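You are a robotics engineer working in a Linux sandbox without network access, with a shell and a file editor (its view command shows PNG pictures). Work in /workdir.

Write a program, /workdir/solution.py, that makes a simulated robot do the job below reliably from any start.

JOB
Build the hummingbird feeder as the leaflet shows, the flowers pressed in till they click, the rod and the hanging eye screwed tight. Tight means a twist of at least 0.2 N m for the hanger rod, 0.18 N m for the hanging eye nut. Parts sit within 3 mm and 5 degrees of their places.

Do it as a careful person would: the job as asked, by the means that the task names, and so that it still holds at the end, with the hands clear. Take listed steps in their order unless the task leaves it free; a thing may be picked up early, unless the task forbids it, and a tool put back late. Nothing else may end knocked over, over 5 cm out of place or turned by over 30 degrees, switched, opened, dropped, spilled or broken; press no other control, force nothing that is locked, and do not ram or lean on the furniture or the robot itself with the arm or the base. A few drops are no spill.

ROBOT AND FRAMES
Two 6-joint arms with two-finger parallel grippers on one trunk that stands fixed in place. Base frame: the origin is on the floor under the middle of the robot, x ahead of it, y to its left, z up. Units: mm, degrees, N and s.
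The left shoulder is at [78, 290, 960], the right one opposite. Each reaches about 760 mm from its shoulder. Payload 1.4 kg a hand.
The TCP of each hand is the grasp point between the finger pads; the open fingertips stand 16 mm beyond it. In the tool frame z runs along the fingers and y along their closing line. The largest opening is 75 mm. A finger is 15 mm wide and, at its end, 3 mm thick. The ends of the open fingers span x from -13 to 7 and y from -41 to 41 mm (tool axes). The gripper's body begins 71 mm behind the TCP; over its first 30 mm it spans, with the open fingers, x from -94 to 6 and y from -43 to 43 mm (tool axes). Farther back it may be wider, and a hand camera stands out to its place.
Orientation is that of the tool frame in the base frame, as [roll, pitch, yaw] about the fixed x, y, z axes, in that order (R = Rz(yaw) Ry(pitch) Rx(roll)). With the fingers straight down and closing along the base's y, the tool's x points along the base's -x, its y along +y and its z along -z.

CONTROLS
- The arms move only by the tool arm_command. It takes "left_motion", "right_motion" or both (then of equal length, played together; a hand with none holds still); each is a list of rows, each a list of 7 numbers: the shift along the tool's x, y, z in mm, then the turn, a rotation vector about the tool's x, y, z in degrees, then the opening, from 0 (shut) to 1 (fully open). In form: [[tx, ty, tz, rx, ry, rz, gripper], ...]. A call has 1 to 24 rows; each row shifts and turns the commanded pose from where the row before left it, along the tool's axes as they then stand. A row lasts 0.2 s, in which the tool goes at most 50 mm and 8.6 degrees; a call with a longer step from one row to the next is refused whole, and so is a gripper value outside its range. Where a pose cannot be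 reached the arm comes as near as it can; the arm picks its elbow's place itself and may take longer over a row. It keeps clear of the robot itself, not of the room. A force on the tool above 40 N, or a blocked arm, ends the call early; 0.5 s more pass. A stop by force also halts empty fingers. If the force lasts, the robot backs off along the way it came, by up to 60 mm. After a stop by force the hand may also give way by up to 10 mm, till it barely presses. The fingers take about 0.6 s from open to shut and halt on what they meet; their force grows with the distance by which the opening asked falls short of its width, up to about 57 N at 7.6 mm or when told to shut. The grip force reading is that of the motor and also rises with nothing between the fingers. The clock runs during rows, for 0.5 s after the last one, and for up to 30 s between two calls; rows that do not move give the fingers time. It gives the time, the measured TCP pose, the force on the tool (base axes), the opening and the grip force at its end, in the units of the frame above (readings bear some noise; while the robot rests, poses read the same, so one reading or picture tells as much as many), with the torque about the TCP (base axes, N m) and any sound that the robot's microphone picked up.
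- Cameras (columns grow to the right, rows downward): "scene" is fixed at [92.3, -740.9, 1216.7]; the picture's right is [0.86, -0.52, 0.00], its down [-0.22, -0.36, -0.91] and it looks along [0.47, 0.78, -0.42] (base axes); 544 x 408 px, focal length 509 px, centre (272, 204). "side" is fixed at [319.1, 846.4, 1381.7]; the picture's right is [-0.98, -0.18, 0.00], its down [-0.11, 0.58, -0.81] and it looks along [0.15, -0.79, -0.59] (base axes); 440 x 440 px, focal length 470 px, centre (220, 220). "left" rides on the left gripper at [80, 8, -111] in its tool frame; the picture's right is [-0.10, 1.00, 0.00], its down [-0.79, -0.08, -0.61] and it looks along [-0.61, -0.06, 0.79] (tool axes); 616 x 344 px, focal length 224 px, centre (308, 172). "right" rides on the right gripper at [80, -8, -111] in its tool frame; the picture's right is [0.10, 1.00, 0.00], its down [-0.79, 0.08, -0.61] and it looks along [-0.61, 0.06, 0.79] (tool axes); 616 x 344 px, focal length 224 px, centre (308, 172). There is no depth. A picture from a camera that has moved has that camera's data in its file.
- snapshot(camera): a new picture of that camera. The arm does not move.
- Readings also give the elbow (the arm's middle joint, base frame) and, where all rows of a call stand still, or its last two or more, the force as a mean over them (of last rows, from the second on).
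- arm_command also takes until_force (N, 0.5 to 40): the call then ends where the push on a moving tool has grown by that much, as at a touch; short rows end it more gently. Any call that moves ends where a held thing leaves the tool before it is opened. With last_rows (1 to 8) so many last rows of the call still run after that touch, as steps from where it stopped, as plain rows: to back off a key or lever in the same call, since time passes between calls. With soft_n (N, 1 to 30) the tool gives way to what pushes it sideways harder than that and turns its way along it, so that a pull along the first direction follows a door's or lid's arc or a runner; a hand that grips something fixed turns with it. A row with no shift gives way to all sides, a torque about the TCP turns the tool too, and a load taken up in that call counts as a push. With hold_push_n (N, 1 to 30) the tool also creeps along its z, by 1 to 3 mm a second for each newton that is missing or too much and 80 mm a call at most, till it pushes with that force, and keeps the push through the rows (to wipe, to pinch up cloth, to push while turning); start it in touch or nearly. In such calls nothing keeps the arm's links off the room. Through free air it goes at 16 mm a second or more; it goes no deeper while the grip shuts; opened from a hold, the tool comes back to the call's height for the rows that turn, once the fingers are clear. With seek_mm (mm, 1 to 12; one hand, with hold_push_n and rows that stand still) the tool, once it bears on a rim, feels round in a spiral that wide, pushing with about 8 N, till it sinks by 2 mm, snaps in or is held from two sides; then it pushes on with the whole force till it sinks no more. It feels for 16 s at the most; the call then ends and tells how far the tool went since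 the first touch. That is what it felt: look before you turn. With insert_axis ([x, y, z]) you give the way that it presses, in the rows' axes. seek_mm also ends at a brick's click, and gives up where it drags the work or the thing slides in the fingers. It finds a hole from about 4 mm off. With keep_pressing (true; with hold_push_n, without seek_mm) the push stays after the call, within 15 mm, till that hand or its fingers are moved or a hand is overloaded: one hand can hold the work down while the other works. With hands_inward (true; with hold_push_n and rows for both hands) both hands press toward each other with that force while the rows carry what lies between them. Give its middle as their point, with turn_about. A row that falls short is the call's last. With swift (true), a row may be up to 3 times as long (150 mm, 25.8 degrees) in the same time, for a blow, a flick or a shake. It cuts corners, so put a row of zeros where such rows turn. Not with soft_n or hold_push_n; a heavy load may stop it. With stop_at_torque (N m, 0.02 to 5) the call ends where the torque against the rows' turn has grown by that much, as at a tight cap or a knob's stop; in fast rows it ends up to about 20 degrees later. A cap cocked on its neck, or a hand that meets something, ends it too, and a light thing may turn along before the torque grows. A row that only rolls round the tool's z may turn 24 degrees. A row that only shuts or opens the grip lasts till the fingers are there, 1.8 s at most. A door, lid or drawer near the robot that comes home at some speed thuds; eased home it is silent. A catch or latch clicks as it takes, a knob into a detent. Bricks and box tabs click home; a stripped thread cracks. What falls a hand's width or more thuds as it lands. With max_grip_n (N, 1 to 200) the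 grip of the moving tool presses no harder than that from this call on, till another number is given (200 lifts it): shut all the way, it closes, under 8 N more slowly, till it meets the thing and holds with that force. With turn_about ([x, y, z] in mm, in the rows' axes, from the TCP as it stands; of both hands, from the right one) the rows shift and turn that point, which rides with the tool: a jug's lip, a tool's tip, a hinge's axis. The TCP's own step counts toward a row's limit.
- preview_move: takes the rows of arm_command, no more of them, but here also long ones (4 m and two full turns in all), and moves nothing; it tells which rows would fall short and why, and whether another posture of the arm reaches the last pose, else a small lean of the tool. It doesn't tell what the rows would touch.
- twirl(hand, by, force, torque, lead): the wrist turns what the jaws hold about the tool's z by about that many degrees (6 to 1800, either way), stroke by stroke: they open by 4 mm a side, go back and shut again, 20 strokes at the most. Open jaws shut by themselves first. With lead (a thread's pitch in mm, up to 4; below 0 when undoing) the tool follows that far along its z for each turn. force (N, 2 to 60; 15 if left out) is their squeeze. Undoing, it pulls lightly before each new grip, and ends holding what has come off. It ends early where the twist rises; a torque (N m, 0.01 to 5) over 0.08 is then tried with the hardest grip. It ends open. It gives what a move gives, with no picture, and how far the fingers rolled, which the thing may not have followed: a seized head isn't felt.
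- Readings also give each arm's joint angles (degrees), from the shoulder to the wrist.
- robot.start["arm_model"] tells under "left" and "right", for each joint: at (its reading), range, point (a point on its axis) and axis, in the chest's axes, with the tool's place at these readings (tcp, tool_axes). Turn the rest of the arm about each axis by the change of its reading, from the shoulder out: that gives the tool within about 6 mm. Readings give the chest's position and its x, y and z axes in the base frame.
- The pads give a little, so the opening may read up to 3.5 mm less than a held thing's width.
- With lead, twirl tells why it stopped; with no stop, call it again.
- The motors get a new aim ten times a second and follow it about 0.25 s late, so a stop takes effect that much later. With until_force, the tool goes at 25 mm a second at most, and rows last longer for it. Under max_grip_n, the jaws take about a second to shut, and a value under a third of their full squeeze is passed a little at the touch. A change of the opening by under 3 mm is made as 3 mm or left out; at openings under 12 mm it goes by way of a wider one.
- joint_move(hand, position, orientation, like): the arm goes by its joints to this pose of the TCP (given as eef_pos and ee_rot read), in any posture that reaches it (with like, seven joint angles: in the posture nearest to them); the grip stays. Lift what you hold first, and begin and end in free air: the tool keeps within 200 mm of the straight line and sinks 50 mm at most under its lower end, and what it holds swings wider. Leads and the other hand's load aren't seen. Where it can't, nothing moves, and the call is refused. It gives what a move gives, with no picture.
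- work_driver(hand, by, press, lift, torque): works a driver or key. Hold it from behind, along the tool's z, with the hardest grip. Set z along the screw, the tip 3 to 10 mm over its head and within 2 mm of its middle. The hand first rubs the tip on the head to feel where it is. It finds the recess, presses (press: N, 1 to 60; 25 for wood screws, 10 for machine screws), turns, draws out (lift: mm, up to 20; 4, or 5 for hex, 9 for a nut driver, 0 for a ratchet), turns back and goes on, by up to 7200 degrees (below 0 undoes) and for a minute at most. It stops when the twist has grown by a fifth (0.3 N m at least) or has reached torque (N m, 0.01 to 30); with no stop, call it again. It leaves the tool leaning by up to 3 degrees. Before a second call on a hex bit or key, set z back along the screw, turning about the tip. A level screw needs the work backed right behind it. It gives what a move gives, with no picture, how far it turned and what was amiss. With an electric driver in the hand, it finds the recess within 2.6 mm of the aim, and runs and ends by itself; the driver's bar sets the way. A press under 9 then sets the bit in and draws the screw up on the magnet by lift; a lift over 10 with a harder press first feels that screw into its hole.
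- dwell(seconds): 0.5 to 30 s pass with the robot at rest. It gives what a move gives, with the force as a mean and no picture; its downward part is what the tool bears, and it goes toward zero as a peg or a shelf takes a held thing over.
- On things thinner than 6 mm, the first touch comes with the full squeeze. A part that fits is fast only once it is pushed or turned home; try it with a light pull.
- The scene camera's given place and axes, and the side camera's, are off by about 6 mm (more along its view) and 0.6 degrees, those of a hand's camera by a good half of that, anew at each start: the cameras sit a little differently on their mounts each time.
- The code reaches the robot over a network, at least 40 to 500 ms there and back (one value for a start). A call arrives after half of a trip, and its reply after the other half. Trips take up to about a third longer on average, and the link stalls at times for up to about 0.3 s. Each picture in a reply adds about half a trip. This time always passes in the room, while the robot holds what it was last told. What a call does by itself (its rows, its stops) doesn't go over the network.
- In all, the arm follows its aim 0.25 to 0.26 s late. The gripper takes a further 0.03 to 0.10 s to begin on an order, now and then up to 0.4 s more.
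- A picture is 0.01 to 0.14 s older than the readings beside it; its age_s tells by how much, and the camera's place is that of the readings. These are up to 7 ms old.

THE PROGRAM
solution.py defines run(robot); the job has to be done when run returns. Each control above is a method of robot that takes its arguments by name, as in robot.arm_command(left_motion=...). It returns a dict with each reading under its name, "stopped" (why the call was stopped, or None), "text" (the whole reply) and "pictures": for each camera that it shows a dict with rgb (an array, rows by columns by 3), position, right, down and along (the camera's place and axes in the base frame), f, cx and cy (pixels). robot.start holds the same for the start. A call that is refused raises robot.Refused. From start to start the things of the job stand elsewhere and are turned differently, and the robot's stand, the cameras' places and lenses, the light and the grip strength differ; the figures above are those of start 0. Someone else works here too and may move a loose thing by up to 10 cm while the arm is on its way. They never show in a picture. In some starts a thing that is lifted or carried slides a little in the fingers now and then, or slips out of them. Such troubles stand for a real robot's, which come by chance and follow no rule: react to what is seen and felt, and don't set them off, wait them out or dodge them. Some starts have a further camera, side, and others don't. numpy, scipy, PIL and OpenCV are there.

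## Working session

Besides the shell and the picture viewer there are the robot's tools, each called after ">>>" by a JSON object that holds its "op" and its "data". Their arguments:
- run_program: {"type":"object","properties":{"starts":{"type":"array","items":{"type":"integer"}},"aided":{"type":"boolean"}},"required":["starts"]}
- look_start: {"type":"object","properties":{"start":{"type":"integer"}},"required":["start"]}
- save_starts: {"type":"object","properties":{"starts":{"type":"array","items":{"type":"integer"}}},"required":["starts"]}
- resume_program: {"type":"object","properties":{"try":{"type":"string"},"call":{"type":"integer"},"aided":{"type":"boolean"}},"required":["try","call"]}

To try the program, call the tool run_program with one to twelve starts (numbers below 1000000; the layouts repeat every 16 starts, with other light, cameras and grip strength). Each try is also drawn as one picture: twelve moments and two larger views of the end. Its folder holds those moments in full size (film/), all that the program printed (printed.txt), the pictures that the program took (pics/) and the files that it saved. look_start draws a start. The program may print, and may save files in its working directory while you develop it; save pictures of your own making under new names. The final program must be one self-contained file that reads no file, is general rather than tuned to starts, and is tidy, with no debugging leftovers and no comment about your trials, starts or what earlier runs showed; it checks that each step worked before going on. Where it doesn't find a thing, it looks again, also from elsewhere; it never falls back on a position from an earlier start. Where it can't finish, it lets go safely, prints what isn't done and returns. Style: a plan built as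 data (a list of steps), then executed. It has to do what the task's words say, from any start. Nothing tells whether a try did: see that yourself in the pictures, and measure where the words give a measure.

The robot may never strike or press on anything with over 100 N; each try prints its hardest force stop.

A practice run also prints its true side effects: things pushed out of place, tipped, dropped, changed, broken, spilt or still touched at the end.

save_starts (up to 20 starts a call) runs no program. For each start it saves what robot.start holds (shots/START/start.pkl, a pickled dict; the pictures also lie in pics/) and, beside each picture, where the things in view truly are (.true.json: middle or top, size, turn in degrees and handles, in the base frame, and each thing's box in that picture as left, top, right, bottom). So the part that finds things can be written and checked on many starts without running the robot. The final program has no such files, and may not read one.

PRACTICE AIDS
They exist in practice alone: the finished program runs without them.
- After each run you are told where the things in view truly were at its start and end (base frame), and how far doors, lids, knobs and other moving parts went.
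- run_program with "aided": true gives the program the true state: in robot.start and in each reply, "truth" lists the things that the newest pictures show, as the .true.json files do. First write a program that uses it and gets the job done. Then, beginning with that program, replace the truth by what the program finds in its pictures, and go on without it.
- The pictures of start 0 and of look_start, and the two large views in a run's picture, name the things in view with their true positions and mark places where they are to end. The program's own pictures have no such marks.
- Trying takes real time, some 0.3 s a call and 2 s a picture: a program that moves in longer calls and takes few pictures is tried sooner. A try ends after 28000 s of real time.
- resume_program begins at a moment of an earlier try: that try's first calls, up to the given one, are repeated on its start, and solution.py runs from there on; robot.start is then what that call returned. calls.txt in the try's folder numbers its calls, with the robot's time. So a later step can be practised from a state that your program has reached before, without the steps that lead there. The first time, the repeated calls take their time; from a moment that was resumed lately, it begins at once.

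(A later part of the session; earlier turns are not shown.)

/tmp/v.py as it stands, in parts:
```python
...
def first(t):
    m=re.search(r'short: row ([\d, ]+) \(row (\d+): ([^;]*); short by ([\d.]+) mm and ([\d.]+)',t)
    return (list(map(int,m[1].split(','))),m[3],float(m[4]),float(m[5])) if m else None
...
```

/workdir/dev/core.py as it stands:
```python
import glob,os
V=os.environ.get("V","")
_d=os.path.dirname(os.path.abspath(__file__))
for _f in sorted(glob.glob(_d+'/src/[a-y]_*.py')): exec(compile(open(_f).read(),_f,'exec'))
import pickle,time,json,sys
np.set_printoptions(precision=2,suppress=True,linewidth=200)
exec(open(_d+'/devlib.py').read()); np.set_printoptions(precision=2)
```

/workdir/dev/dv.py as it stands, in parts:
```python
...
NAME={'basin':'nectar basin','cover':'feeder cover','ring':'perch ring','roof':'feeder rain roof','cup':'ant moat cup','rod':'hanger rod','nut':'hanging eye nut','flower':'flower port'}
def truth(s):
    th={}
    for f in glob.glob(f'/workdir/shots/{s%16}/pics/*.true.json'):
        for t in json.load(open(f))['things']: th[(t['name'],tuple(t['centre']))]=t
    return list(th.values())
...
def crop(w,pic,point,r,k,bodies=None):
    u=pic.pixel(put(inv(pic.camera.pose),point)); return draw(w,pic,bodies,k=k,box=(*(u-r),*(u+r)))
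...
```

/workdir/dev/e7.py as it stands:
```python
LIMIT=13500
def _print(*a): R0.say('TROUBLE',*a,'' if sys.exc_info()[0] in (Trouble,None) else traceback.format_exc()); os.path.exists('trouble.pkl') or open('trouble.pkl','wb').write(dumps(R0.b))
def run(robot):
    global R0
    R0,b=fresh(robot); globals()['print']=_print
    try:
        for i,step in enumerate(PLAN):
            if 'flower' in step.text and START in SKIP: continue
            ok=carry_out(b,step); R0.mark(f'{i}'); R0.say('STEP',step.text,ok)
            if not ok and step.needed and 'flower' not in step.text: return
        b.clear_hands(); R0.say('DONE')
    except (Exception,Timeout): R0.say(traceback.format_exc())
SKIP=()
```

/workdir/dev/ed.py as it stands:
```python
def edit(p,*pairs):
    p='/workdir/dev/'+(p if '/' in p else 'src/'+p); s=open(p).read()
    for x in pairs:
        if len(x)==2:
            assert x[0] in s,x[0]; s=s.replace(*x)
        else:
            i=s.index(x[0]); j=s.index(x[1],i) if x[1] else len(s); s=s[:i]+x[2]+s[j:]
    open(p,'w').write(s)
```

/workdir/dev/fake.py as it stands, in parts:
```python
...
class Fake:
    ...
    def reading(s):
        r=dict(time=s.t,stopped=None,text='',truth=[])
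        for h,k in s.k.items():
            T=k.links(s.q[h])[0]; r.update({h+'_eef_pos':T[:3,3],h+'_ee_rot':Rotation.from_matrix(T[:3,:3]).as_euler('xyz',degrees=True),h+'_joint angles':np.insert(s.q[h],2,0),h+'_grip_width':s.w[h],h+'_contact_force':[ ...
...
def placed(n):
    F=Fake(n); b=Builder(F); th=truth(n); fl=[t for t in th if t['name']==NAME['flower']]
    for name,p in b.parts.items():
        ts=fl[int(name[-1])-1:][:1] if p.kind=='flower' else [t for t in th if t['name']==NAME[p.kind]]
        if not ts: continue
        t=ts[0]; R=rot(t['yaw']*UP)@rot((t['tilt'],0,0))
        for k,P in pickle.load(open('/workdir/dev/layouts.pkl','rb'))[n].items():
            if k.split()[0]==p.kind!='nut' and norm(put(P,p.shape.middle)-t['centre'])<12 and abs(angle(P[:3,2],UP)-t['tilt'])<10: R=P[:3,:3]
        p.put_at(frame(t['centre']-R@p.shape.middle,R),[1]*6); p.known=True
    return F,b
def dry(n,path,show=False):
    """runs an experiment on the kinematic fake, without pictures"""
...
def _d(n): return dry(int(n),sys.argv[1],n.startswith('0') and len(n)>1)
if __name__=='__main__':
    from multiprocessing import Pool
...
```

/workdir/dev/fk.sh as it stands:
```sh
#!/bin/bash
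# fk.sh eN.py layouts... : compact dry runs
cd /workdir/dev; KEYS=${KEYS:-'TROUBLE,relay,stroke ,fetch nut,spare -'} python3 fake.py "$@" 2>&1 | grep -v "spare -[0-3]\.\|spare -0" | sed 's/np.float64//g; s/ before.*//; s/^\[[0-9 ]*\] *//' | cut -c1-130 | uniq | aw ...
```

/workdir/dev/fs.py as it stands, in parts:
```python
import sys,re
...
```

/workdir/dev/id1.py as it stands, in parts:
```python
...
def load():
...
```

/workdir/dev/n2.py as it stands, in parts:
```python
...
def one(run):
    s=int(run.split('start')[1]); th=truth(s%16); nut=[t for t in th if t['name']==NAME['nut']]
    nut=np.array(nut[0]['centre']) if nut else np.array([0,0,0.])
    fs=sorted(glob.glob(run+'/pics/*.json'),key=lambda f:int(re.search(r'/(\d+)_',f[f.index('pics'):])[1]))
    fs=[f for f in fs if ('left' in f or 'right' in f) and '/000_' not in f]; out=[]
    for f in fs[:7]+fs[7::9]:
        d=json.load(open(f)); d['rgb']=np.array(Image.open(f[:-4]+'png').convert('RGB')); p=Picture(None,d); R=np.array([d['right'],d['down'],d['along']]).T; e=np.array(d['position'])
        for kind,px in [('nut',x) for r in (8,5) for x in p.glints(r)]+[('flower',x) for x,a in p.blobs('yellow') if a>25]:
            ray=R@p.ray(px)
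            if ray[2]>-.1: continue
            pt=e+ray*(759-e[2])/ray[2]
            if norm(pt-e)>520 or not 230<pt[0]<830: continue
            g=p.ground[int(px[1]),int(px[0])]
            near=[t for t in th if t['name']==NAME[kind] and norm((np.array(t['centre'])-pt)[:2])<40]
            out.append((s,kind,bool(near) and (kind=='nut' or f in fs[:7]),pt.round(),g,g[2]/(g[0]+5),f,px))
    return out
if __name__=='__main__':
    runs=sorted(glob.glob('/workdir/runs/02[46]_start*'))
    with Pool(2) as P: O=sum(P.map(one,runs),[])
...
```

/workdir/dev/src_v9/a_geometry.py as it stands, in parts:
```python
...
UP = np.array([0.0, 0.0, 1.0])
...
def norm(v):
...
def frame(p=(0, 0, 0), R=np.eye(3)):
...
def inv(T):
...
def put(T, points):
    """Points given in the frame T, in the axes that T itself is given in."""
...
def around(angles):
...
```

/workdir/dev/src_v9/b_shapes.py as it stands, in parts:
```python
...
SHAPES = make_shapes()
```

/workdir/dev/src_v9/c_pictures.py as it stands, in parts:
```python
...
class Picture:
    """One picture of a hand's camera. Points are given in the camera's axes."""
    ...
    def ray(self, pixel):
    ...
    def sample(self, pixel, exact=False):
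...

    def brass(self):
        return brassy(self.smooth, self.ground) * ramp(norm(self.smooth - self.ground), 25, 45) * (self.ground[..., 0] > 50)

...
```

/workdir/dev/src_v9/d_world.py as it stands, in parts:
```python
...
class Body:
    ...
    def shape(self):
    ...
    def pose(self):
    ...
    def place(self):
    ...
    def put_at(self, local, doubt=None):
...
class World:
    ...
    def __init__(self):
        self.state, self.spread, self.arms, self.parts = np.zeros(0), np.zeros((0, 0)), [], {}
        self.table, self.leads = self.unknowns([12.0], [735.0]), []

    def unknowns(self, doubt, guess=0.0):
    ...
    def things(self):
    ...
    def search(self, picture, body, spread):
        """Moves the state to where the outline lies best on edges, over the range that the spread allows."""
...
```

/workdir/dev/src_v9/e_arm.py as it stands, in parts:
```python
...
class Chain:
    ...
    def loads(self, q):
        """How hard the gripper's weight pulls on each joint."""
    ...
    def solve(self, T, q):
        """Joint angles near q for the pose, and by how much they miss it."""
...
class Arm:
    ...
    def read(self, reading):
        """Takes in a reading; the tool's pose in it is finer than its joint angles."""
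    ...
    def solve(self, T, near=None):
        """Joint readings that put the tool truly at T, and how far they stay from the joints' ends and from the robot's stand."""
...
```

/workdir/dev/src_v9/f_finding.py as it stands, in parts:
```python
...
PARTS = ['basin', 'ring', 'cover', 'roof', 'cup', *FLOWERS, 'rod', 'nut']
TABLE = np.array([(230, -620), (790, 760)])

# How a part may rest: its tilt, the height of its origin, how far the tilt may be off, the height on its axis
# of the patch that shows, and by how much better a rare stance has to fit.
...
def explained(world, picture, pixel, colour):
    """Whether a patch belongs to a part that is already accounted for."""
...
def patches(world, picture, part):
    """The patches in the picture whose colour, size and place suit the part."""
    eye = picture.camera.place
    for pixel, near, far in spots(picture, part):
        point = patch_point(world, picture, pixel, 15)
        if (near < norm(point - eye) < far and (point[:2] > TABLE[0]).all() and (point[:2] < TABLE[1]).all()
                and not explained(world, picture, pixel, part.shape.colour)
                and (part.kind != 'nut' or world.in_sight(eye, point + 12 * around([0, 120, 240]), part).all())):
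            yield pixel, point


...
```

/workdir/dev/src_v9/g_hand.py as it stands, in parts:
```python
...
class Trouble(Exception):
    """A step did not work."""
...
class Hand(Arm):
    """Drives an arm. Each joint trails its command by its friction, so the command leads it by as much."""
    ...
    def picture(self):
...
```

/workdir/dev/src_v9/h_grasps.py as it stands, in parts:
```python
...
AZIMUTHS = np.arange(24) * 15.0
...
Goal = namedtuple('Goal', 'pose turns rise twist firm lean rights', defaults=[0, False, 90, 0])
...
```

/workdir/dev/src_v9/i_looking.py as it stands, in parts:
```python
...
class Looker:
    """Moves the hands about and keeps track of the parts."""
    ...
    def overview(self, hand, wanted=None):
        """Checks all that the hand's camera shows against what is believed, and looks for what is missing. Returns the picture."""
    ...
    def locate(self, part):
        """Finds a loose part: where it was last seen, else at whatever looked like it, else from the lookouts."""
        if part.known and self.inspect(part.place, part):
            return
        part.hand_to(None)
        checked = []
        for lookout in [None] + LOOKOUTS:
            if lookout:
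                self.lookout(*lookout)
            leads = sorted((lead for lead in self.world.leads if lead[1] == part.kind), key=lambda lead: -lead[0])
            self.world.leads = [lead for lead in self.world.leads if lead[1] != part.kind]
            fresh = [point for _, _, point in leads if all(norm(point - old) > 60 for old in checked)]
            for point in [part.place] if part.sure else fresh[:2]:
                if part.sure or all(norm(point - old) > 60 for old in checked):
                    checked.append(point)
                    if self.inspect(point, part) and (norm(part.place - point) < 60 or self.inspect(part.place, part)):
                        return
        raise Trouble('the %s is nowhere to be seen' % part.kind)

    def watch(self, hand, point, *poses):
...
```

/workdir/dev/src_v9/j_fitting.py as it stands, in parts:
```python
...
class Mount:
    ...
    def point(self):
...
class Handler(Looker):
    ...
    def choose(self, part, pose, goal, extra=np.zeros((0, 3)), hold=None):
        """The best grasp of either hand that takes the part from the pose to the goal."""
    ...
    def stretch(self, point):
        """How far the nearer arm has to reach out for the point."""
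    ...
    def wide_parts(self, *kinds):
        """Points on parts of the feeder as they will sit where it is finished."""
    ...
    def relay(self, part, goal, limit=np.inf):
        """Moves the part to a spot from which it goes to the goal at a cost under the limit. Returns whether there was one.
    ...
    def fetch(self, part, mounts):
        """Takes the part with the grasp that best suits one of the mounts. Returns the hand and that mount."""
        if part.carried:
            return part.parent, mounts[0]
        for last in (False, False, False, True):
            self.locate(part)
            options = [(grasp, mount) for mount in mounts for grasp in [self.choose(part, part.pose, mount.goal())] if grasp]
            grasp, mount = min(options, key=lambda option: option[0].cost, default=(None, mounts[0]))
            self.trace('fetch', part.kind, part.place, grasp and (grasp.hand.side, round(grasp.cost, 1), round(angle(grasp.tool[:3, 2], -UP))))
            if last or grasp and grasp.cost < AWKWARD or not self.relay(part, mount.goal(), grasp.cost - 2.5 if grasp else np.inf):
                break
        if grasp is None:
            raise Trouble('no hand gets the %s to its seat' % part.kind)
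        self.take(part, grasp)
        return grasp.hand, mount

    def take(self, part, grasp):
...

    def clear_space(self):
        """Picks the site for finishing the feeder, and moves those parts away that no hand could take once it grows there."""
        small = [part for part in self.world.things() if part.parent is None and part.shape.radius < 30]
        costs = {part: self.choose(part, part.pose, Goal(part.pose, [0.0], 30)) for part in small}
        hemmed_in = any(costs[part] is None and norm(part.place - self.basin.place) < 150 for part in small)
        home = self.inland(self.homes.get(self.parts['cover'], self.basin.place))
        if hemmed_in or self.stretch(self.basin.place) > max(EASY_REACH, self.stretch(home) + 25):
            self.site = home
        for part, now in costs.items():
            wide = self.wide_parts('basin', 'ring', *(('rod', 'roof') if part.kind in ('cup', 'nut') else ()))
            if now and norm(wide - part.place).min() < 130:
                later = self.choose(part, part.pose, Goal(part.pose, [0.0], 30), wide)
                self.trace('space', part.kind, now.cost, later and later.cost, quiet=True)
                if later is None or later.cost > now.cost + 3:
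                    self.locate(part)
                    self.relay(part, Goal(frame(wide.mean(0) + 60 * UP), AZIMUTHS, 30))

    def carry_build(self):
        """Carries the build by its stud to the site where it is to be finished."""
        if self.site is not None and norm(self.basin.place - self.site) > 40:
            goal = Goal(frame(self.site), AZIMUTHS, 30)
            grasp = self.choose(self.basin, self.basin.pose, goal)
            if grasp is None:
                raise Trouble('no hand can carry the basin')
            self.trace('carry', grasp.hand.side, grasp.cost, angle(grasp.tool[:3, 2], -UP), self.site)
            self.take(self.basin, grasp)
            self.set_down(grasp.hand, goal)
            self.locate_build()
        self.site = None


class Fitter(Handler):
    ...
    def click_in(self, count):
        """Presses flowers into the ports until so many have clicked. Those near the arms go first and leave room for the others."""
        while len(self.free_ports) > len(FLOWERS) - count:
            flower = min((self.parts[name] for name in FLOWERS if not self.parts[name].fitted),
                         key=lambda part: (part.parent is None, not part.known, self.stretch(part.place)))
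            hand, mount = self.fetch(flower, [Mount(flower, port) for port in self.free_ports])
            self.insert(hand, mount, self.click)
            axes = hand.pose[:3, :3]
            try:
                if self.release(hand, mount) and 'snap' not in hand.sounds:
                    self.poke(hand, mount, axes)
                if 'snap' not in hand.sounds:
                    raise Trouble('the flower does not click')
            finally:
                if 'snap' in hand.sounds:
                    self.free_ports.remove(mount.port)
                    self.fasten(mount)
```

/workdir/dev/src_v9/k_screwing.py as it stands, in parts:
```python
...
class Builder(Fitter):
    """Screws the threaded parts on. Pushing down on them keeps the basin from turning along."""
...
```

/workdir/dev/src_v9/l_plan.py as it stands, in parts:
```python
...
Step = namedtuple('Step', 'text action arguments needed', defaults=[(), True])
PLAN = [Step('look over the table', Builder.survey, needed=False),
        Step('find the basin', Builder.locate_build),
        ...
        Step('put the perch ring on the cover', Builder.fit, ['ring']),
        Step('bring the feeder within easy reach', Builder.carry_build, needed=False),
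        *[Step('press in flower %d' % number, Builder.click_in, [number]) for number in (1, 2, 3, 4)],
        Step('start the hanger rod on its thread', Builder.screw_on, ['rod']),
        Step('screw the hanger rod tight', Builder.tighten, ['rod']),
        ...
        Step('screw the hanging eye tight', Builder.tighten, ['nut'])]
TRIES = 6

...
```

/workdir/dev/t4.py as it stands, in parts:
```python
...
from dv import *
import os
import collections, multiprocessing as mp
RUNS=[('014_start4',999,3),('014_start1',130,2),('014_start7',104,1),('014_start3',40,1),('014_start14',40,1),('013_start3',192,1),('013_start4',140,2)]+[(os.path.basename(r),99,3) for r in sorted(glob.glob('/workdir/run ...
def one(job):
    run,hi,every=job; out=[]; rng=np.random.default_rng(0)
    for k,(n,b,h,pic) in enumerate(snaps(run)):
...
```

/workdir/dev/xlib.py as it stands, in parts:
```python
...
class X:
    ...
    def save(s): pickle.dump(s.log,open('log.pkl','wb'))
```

```bash
cd /workdir/dev; python3 - <<'E'
from ed import edit
edit('c_pictures.py',
("""    def brass(self):
""","""    def on_paper(self, pixel, distance):
        \"\"\"Whether there is white on most sides of what shows at the pixel, as round a drawing on the leaflet.\"\"\"
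        rgb = self.sample(pixel + self.f / distance * np.multiply.outer((24, 33, 42), around(np.arange(24) * 15)[:, :2]))
        return (rgb[..., 2] > np.maximum(70, 0.62 * (rgb[..., 0] + 5))).any(0).mean() > 0.55

    def brass(self):
"""))
edit('d_world.py',("self.table, self.leads = self.unknowns([12.0], [735.0]), []","self.table, self.leads, self.doubted = self.unknowns([12.0], [735.0]), [], []"))
edit('f_finding.py',
("""TABLE = np.array([(230, -620), (790, 760)])
""","""TABLE = np.array([(230, -620), (790, 760)])
FAR_SIDE = 640.0
"""),
("""    \"\"\"The patches in the picture whose colour, size and place suit the part.\"\"\"
""","""    \"\"\"The patches in the picture whose colour, size and place suit the part. Drawings on the leaflet, at the far side, do not count.\"\"\"
"""),
("""        if (near < norm(point - eye) < far and (point[:2] > TABLE[0]).all() and (point[:2] < TABLE[1]).all()
                and not explained(world, picture, pixel, part.shape.colour)
""","""        drawn = part.shape.radius < 30 and point[0] > FAR_SIDE and picture.on_paper(pixel, norm(point - eye) * picture.ray(pixel)[2])
        if (near < norm(point - eye) < far and (point[:2] > TABLE[0]).all() and (point[:2] < TABLE[1]).all()
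                and not drawn and all(norm(point - spot) > 50 for spot in world.doubted) and not explained(world, picture, pixel, part.shape.colour)
"""))
edit('i_looking.py',
("""        raise Trouble('the %s is nowhere to be seen' % part.kind)
""","""        self.world.doubted.clear()
        raise Trouble('the %s is nowhere to be seen' % part.kind)

    def doubt(self, part):
        \"\"\"Takes what was thought to be the part for something else, unless the part then turns up nowhere.\"\"\"
        self.world.doubted.append(part.place)
        part.known = part.sure = False
"""))
edit('j_fitting.py',
("""        if grasp is None:
            raise Trouble('no hand gets the %s to its seat' % part.kind)
""","""        if grasp is None:
            if part.kind == 'nut' and self.attempt % 3 == 1:
                self.doubt(part)
            raise Trouble('no hand gets the %s to its seat' % part.kind)
"""),
("""        small = [part for part in self.world.things() if part.parent is None and part.shape.radius < 30]
        costs = {part: self.choose(part, part.pose, Goal(part.pose, [0.0], 30)) for part in small}
        hemmed_in = any(costs[part] is None and norm(part.place - self.basin.place) < 150 for part in small)
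""","""        costs = {part: self.choose(part, part.pose, Goal(part.pose, [0.0], 30)) for part in self.small_parts()}
        hemmed_in = any(grasp is None and norm(part.place - self.basin.place) < 150 for part, grasp in costs.items())
"""),
("""                    self.locate(part)
                    self.relay(part, Goal(frame(wide.mean(0) + 60 * UP), AZIMUTHS, 30))
""","""                    self.move_away(part)
"""),
("""    def clear_space(self):
""","""    def small_parts(self):
        return [part for part in self.world.things() if part.parent is None and part.shape.radius < 30]

    def on_site(self, part):
        \"\"\"Whether a loose part would lie under the perch ring if the build were carried to its site.\"\"\"
        return self.site is not None and norm((part.place - self.site)[:2]) < SHAPES['ring'].radius + part.shape.radius + 5

    def move_away(self, part):
        self.locate(part)
        self.relay(part, Goal(frame(self.wide_parts('basin', 'ring').mean(0) + 60 * UP), AZIMUTHS, 30))

    def clear_space(self):
"""),
("""        \"\"\"Carries the build by its stud to the site where it is to be finished.\"\"\"
        if self.site is not None and norm(self.basin.place - self.site) > 40:
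""","""        \"\"\"Carries the build by its stud to the site where it is to be finished, but only once that is clear.

        Flowers that lie there are left to be pressed in first.
        \"\"\"
        if self.site is not None and norm(self.basin.place - self.site) > 40:
            for part in filter(self.on_site, self.small_parts()):
                if part.kind != 'flower':
                    self.move_away(part)
            if any(map(self.on_site, self.small_parts())):
                return
"""),
("""        \"\"\"Presses flowers into the ports until so many have clicked. Those near the arms go first and leave room for the others.\"\"\"
""","""        \"\"\"Presses flowers into the ports until so many have clicked. Those in the way or near the arms go first.\"\"\"
"""),
("key=lambda part: (part.parent is None, not part.known, self.stretch(part.place)))","key=lambda part: (part.parent is None, not part.known, not self.on_site(part), self.stretch(part.place)))"))
edit('l_plan.py',
("""PLAN = [Step('look""","""CARRY = Step('bring the feeder within easy reach', Builder.carry_build, needed=False)
PLAN = [Step('look"""),
("""        Step('bring the feeder within easy reach', Builder.carry_build, needed=False),
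        *[Step('press in flower %d' % number, Builder.click_in, [number]) for number in (1, 2, 3, 4)],
""","""        *[step for number in (1, 2, 3, 4) for step in (CARRY, Step('press in flower %d' % number, Builder.click_in, [number]))],
        CARRY,
"""),
("TRIES = 6","TRIES = 8"))
E
rm -f /tmp/c.png; cd ../runs; python3 - <<E
from PIL import Image
fs=['026_start426/pics/%s_right.png'%n for n in (579,581,591,593,595)]+['026_start426/film/'+sorted(__import__('os').listdir('026_start426/film'))[-1]]
W=Image.new('RGB',(924*2,516*3))
for i,f in enumerate(fs): W.paste(Image.open(f).resize((924,516),Image.LANCZOS),((i%2)*924,(i//2)*516))
W.save('/tmp/c.png')
E
```

```text
(no output)
```

View /tmp/c.png

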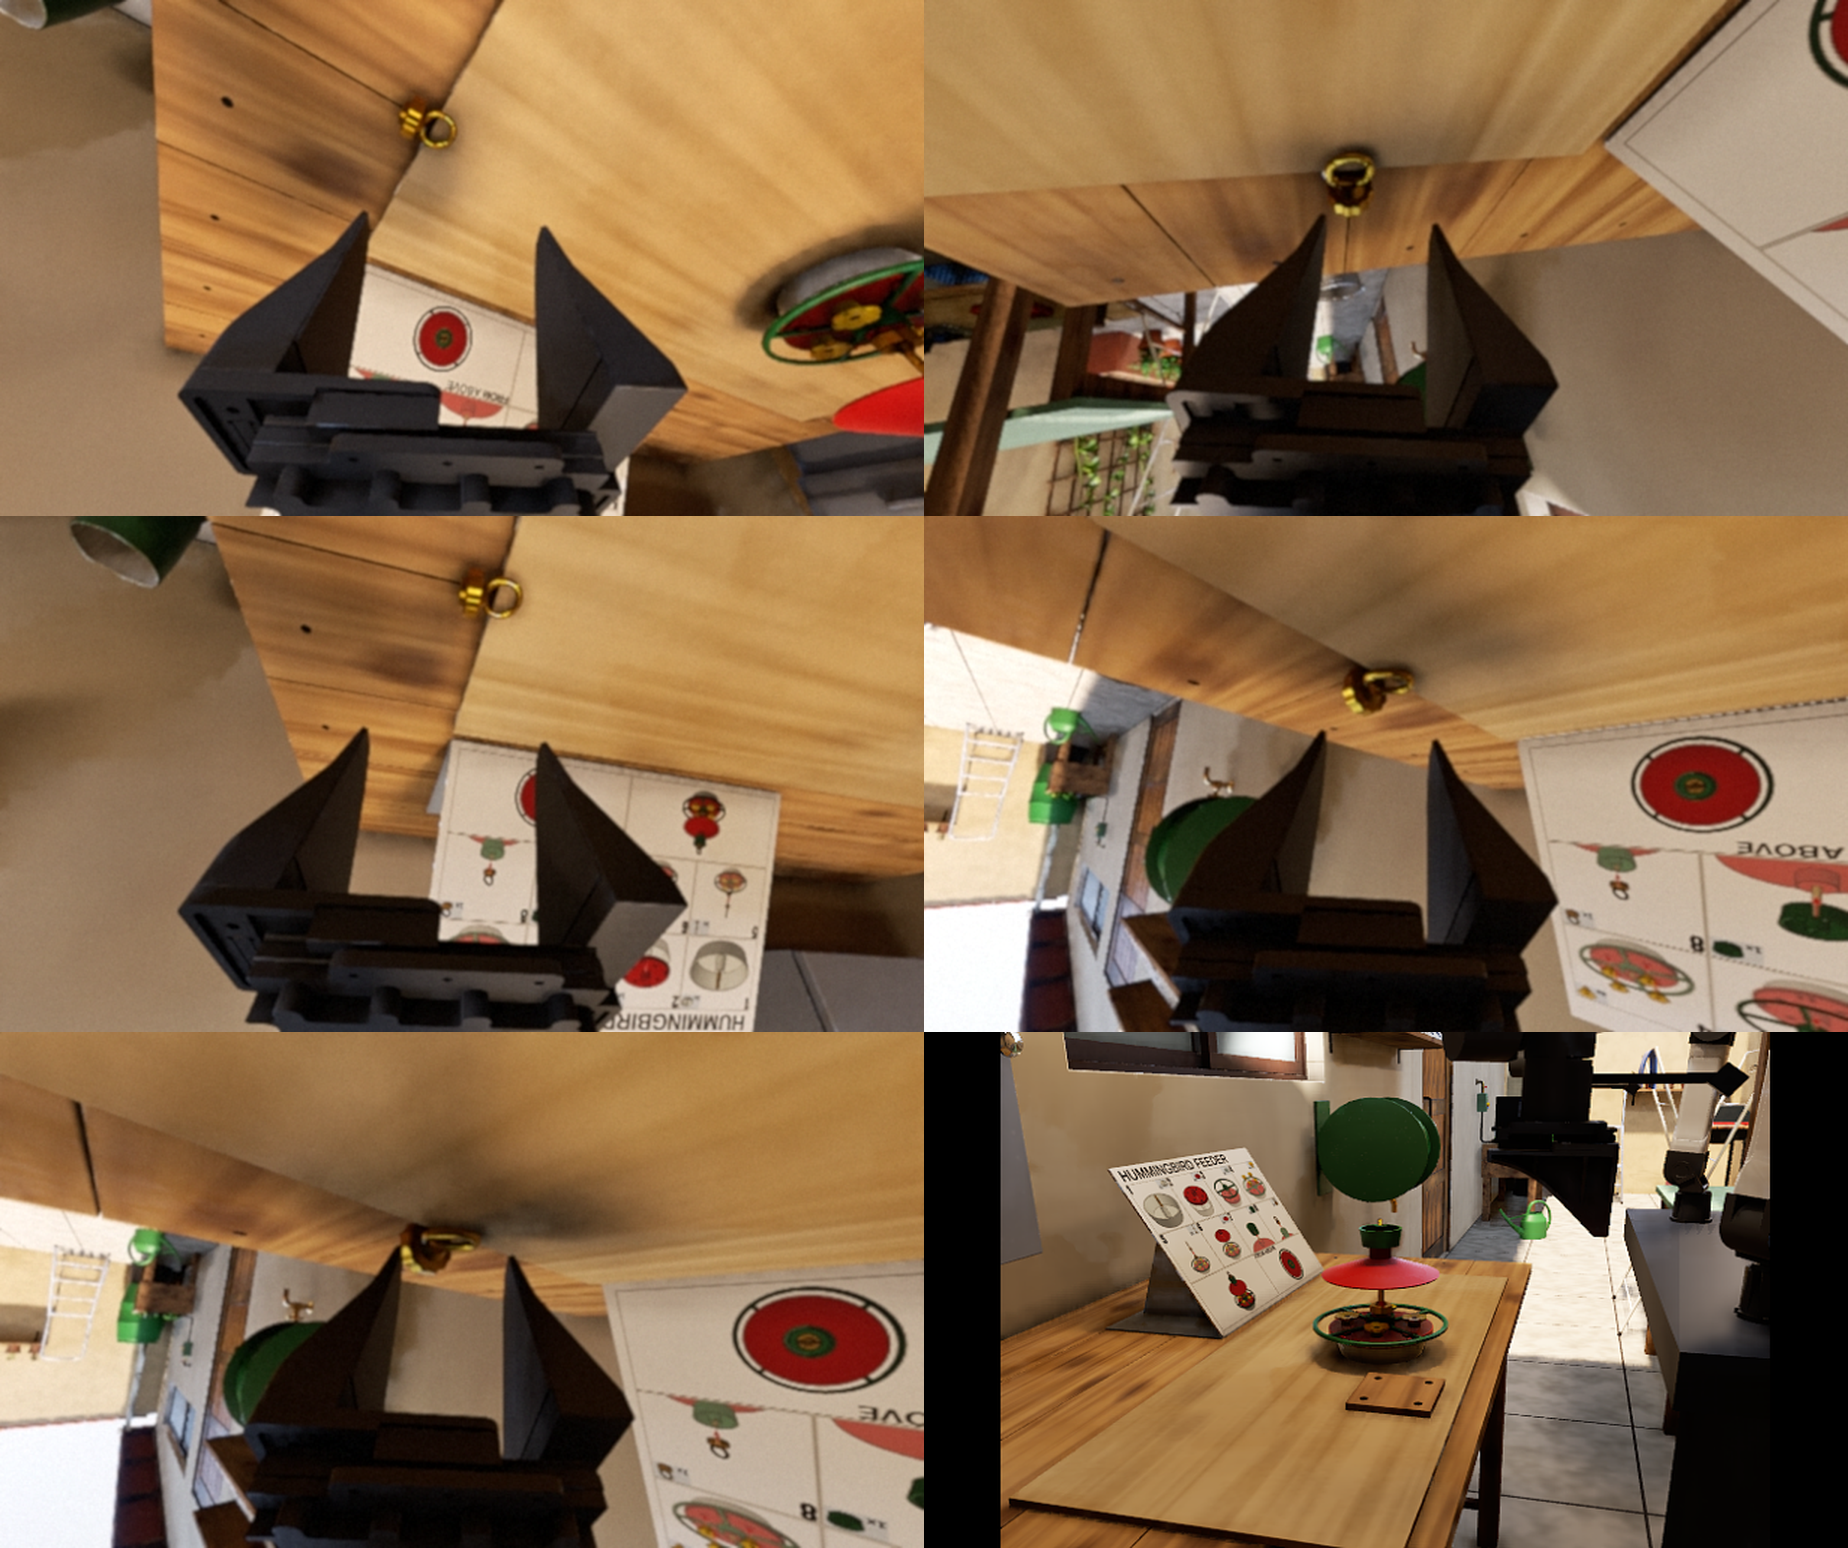

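```bash
cd /workdir/dev; python3 - <<'E'
from ed import edit
edit('./fake.py',("    return F,b\ndef dry","    import os\n    for m in filter(None,os.environ.get('MOVE','').split(';')):\n        k,x,y=m.split(','); p=b.parts[k]; p.put_at(frame((float(x),float(y),p.place[2]),p.pose[:3,:3]))\n    return F,b\ndef dry"))
E
cat > n5.py <<'E'
from dv import *
import json
from PIL import Image
O=pickle.load(open('/tmp/n2.pkl','rb')); cache={}; R=[]
for o in O:
    f=o[6]
    if f not in cache:
        cache.clear(); d=json.load(open(f)); d['rgb']=np.array(Image.open(f[:-4]+'png').convert('RGB')); cache[f]=Picture(None,d),np.array(d['position'])
    p,e=cache[f]; R.append(p.on_paper(o[7],norm(o[3]-e)*p.ray(o[7])[2]))
R=np.array(R); T=np.array([o[2] for o in O]); F=np.array([not o[2] and o[3][0]>660 and abs(o[3][1])<330 for o in O])
print('true rejected',R[T].sum(),'of',T.sum(),'far rejected',R[F].sum(),F.sum(),'nearest rejected',sorted(int(o[3][0]) for o,r in zip(O,R) if r)[:40])
idx=[i for i in range(len(O)) if F[i] and not R[i] and O[i][1]=='nut'][:160]
W=Image.new('RGB',(96*20,96*8))
for n,i in enumerate(idx):
    x,y=O[i][7]; W.paste(Image.open(O[i][6][:-4]+'png').convert('RGB').crop((int(x)-32,int(y)-32,int(x)+32,int(y)+32)).resize((96,96)),(n%20*96,n//20*96))
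W.save('/tmp/c.png')
E
rm -f /tmp/c.png; python3 n5.py & MOVE='cover,500,292' KEYS='TROUBLE,Trace,Error' ./fk.sh e7.py 14; wait; python3 fs.py 14; grep -n "def obstacles" -A12 src/*.py
```

```text
true rejected 0 of 481 far rejected 346 718 nearest rejected [231, 232, 232, 232, 233, 239, 239, 239, 240, 240, 242, 243, 244, 245, 246, 246, 248, 251, 252, 252, 252, 252, 254, 254, 255, 256, 257, 257, 257, 258, 258, 258, 263, 264, 264, 264, 264, 264, 264, 265]
; == 14 892s cpu 23; 
14 cov:l15°/0.4 rin:r15°/3.3 flo:l8°/1.4 CARRY l15° flo:l0°/1.3 flo:l30°/7.4 →l(452,4) flo:l8°/1.3 flo:l38°/19.5 →l(452,4) flo:l8°/1.7 rod:None →r(452,4) rod:l15°/0.3 [l8° span 225] max32N roo:l38°/6.3 cup:l38°/13.3 →r(452,-1) cup:l15°/0.6 nut:None →r(452,-38) nut:l15°/2.6 [l8° span 165] max35N 892s
src/g_hand.py:151:    def obstacles(self, skip=(), arms=True):
src/g_hand.py-152-        clouds = [put(part.pose, part.shape.cloud) for part in self.world.things()
src/g_hand.py-153-                  if part not in skip and part.parent not in skip and not part.carried]
src/g_hand.py-154-        return np.concatenate(clouds + [arm.cloud() for arm in self.world.arms if arms and arm is not self] + [np.zeros((1, 3))])
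src/g_hand.py-155-
src/g_hand.py-156-    def room_along(self, path, points):
src/g_hand.py-157-        """The distance of the gripper and of what it holds from the points and the board, along a path."""
src/g_hand.py-158-        poses = self.pose_at(path)
src/g_hand.py-159-        near, low = self.clearance(poses, points, self.width if self.held else max(self.width, self.grip * OPEN))
src/g_hand.py-160-        if self.held:
src/g_hand.py-161-            load = put(poses @ self.held.local, self.held.cloud[::4])
src/g_hand.py-162-            middle, bottom, top = load.mean(1), load[..., 2].min(1), load[..., 2].max(1)
src/g_hand.py-163-            radius = norm((load - middle[:, None])[..., :2]).max(1)
```

View /tmp/c.png

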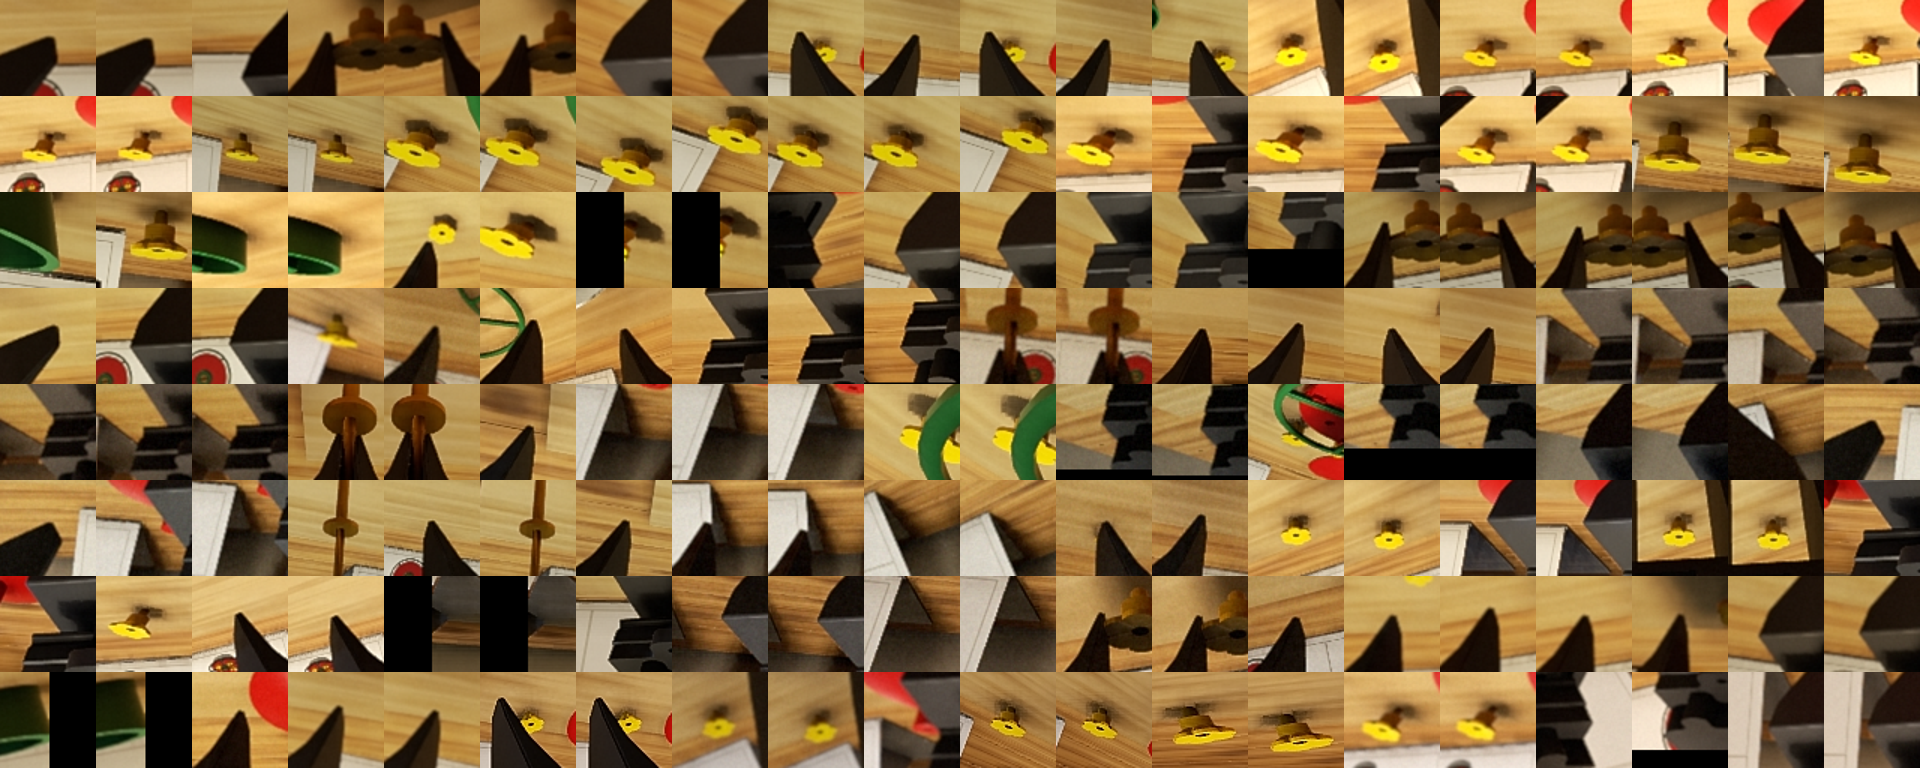

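```bash
cd /workdir/dev; grep -n "def picture" -A6 src/*.py; grep -n "def solve" -A14 src/e_arm.py | head -40; cat > n6.py <<'E'
from fake import *
import json,glob,re,core
from PIL import Image
from multiprocessing import Pool
Looker.trace=Hand.trace=lambda *a,**k:None
def one(a):
    run,paper=a; s=int(run.split('start')[1]); th=truth(s%16); core.FAR_SIDE=640 if paper else 9999
    F=Fake(s%16); b=Builder(F)
    fs=sorted(glob.glob(run+'/pics/*.json'),key=lambda f:int(re.search(r'/(\d+)_',f[f.index('pics'):])[1]))
    fs=[f for f in fs if ('left' in f or 'right' in f) and '/000_' not in f][:4]; o=[]
    for f in fs:
        side='left' if 'left' in f else 'right'; h=getattr(b,side); d=json.load(open(f)); d['rgb']=np.array(Image.open(f[:-4]+'png').convert('RGB'))
        T=frame(d['position'],np.array([d['right'],d['down'],d['along']]).T)@inv(h.camera.base)
        q=F.q[side]
        for _ in range(6): q=F.k[side].solve(T,q)[0]
        F.q[side]=q; r=F.reading()
        for x in b.hands: x.read(r)
        F.snapshot=lambda camera:dict(text='',pictures={camera:d})
        b.overview(h); n=b.parts['nut']; o.append(str(n.place[:2].round().astype(int)) if n.sure else '-')
    bad=[]
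    for p in b.parts.values():
        ts=[t['centre'] for t in th if t['name']==NAME[p.kind]]
        e=norm((np.array(ts)-put(p.pose,p.shape.middle))[:,:2]).min() if ts else -1
        if not p.sure: bad.append(p.kind+'?')
        elif e>45: bad.append(f'{p.kind} OFF {p.place[:2].round()}')
    return f'{s} {paper} {" ".join(o)} {bad}'
if __name__=='__main__':
    runs=sorted(glob.glob('/workdir/runs/02[46]_start*'))
    with Pool(2,maxtasksperchild=1) as P:
        for o in P.imap(one,[(r,1) for r in runs]+[(r,0) for r in runs if r[-3:] in ('426','433','410','421')]): print(o)
E
time python3 n6.py
```

```text
src/g_hand.py:292:    def picture(self):
src/g_hand.py-293-        return Picture(self.camera, self.robot.snapshot(camera=self.side)['pictures'][self.side])
--
src/i_looking.py:139:    def pictures(self, hand):
src/i_looking.py-140-        return [hand.picture(), self.other(hand).picture()]
src/i_looking.py-141-
src/i_looking.py-142-    def measure(self, hand, part, pictures=None):
src/i_looking.py-143-        """Measures the build and the part that goes onto it, with the cameras of both hands."""
src/i_looking.py-144-        pictures = pictures or self.pictures(hand)
src/i_looking.py-145-        if not self.spot_build(pictures):
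48:    def solve(self, T, q):
49-        """Joint angles near q for the pose, and by how much they miss it."""
50-        q = np.broadcast_to(np.maximum(q, self.limits[0] - 12), T.shape[:-2] + (6,))
51-        for _ in range(14):
52-            F, J = self.jacobian(q)
53-            miss = gap(F, T)
54-            if np.abs(miss).max() < 2e-3:
55-                break
56-            Jt = J.swapaxes(-1, -2)
57-            step = np.linalg.solve(Jt @ J + 1e-3 * np.eye(6), Jt @ miss[..., None])[..., 0]
58-            q = q + step * np.minimum(1, 35 / (np.abs(step).max(-1, keepdims=True) + 1e-9))
59-            q = np.clip(q, self.limits[0] - 12, self.limits[1] + 12)
60-        return q, np.abs(miss).max(-1)
61-
62-
--
131:    def solve(self, T, near=None):
132-        """Joint readings that put the tool truly at T, and how far they stay from the joints' ends and from the robot's stand."""
133-        q, miss = self.chain.solve(inv(self.mount) @ T, self.q if near is None else near)
134-        q = q - self.errors(self.chain.loads(q - self.errors(0)))
135-        room = np.minimum(q - self.chain.limits[0], self.chain.limits[1] - q).min(-1)
136-        end = put(self.chain.links(q)[0], CAMERA_END)
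137-        room = np.minimum(room, np.maximum(end[..., 0] - STAND_FRONT, end[..., 2] - STAND_TOP))
138-        return q, np.where(miss < 0.1, room, -99.0)
139-
140-    def blocks(self, pose=None, width=None):
141-        pose, width = self.pose if pose is None else pose, self.width if width is None else width
142-        jaws = [pose @ frame((0, side * width / 2, 0), np.diag([1.0, side, 1.0])) for side in (1, -1)]
143-        return [(jaw, block) for jaw in jaws for block in FINGER] + [(pose, block) for block in PALM]
402 1 - - [ 404 -236] [ 405 -234] []
403 1 [321  71] [316  70] [316  72] [319  72] ['nut OFF [319.  72.]']
404 1 [287 558] [279 565] [282 561] [282 562] ['nut OFF [282. 562.]']
405 1 [257 267] [263 260] [269 253] [275 257] ['roof OFF [614. 448.]', 'nut OFF [275. 257.]']
406 1 [306  84] [309  80] [316  86] [320  89] ['nut OFF [320.  89.]']
407 1 - - [ 383 -378] [ 380 -384] []
408 1 [321 383] [324 380] [325 378] [323 373] ['nut OFF [323. 373.]']
409 1 [313 350] [314 347] [314 346] [312 343] ['flower?', 'nut OFF [312. 343.]']
410 1 - - [ 570 -230] [ 560 -228] []
411 1 - - [ 397 -248] [ 397 -252] []
412 1 [469  63] [478  56] [484  63] [487  65] []
413 1 [296  93] [309  85] [309  87] [313  85] ['nut OFF [313.  85.]']
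419 1 - - [ 362 -416] [ 359 -412] ['flower?']
421 1 [330 320] [339 312] [339 316] [338 316] ['flower OFF [ 460. -178.]', 'rod?', 'nut OFF [338. 316.]']
422 1 - - [418 -90] [421 -87] []
424 1 - - [ 431 -279] [ 425 -288] []
425 1 - - - - ['flower?', 'nut?']
426 1 - - - - ['nut?']
428 1 [491  68] [485  66] [486  66] [487  67] []
429 1 [295   8] [306  -2] [317  13] [317  10] ['nut OFF [317.  10.]']
430 1 - - [ 313 -270] [ 309 -267] ['nut OFF [ 309. -267.]']
431 1 - - [364 -93] [364 -95] []
432 1 - - [ 404 -329] [ 399 -325] []
433 1 [272 261] [284 248] [285 250] [283 247] ['nut OFF [283. 247.]']
410 0 - - [ 570 -230] [ 560 -228] []
421 0 [330 320] [339 312] [339 316] [338 316] ['flower OFF [ 460. -178.]', 'rod?', 'nut OFF [338. 316.]']
426 0 - - - - ['nut?']
433 0 [272 261] [284 248] [285 250] [283 247] ['nut OFF [283. 247.]']
real	6m20.324s
user	12m24.051s
sys	0m5.095s
```

```bash
cd /workdir/dev; cat > n7.py <<'E'
from dv import *
import glob
for f in sorted(glob.glob('/workdir/runs/02[02]_start*/ck_0.pkl')):
    s=int(f.split('start')[1].split('/')[0]); th=truth(s%16); t=[x['centre'] for x in th if x['name']==NAME['nut']]; o=[]
    for k in (0,3,9,12,13):
        g=f.replace('ck_0',f'ck_{k}')
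        try: b=loads(pickle.load(open(g,'rb'))[1]); n=b.parts['nut']; o.append(str(n.place[:2].round().astype(int))+'?'*(not n.sure) if n.known else '-')
        except Exception as e: o.append('x')
    print(s,t and t[0][:2],*o)
E
python3 n7.py 2>&1 | tail -30; rm -f /tmp/c.png; python3 - <<'E'
from dv import *
import json,glob
from PIL import Image,ImageDraw
G={403:(321,71),404:(287,558),405:(257,267),406:(306,84),408:(321,383),409:(313,350),413:(296,93),421:(330,320),429:(295,8),433:(272,261)}
W=Image.new('RGB',(616*3,344*4))
for n,(s,g) in enumerate(G.items()):
    f=glob.glob(f'/workdir/runs/02[46]_start{s}/pics/002_left.json')[0]; d=json.load(open(f)); R=np.array([d['right'],d['down'],d['along']]).T; p=(np.array([*g,750])-d['position'])@R; x,y=308+d['f']*p[0]/p[2],172+d['f']*p[1]/p[2]
    im=Image.open(f[:-4]+'png').convert('RGB'); D=ImageDraw.Draw(im); D.ellipse((x-22,y-22,x+22,y+22),outline=(0,255,255)); D.text((3,3),str(s),fill=(0,255,255)); W.paste(im,(n%3*616,n//3*344))
W.save('/tmp/c.png')
E
```

```text
64 [393.0, -324.0] - - - [ 372 -317] [ 372 -317]
65 [533.0, -198.0] [ 529 -215] [ 527 -219] [ 528 -221] [ 524 -223] [ 525 -223]
66 [398.0, -214.0] [ 400 -237] [ 402 -237] [ 401 -236] [ 403 -236] [ 402 -236]
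67 [375.0, -401.0] [338 182] [341 181] - - -
69 [554.0, -168.0] [ 544 -197] [ 543 -201] [ 544 -201] [ 543 -201] [ 543 -200]
70 [441.0, -94.0] [421 -92] [421 -89] [419 -88] [420 -86] [420 -87]
71 [407.0, -364.0] [ 376 -385] [ 372 -385] [ 371 -385] [ 371 -386] [ 371 -386]
73 [590.0, -339.0] [318  82] [319  85] [319  85]? [ 578 -361] [ 578 -361]
75 [396.0, -260.0] [ 394 -253] [ 393 -253] [ 391 -255] [ 390 -256] [ 391 -255]
77 [453.0, -347.0] [329 452] [328 451] [328 450] [329 450] [329 450]
78 [449.0, -412.0] [ 443 -439] [ 442 -439] [ 439 -439] [ 439 -440] [ 439 -440]
79 [354.0, -94.0] [ 363 -104] [ 364 -105] [ 368 -101] [ 367 -103] [ 367 -103]
304 [393.0, -324.0] [ 372 -319] [ 372 -317] [ 372 -317] [ 372 -317] [ 373 -317]
305 [533.0, -198.0] [ 541 -229] [ 538 -232] [ 537 -234] [ 537 -235] [ 537 -235]
306 [398.0, -214.0] [ 405 -233] [ 405 -234] [ 403 -234] [ 404 -235] [ 404 -235]
307 [375.0, -401.0] [ 388 -399] [ 387 -397] [ 386 -397] [ 386 -397] [ 386 -397]
308 [536.0, -270.0] [306 386] [307 387] [307 387] [308 386] [308 386]
312 [413.0, -281.0] [ 425 -291] [ 422 -293] [ 420 -294] [ 419 -296] [ 422 -296]
313 [590.0, -339.0] - - - [ 581 -359] [ 581 -359]
314 [568.0, -218.0] [ 548 -244] [ 546 -246] [ 545 -249] [ 544 -252] [ 544 -252]
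316 [483.0, 85.0] [486  67] [442 447] [467 460] x x
317 [453.0, -347.0] - - [ 452 -332] [ 452 -333] [ 453 -333]
324 [536.0, -270.0] [ 528 -278] [ 528 -275] [ 528 -274] [ 529 -275] [ 529 -275]
328 [413.0, -281.0] [ 424 -290] [ 423 -292] [ 422 -293] [ 421 -294] [ 424 -294]
```

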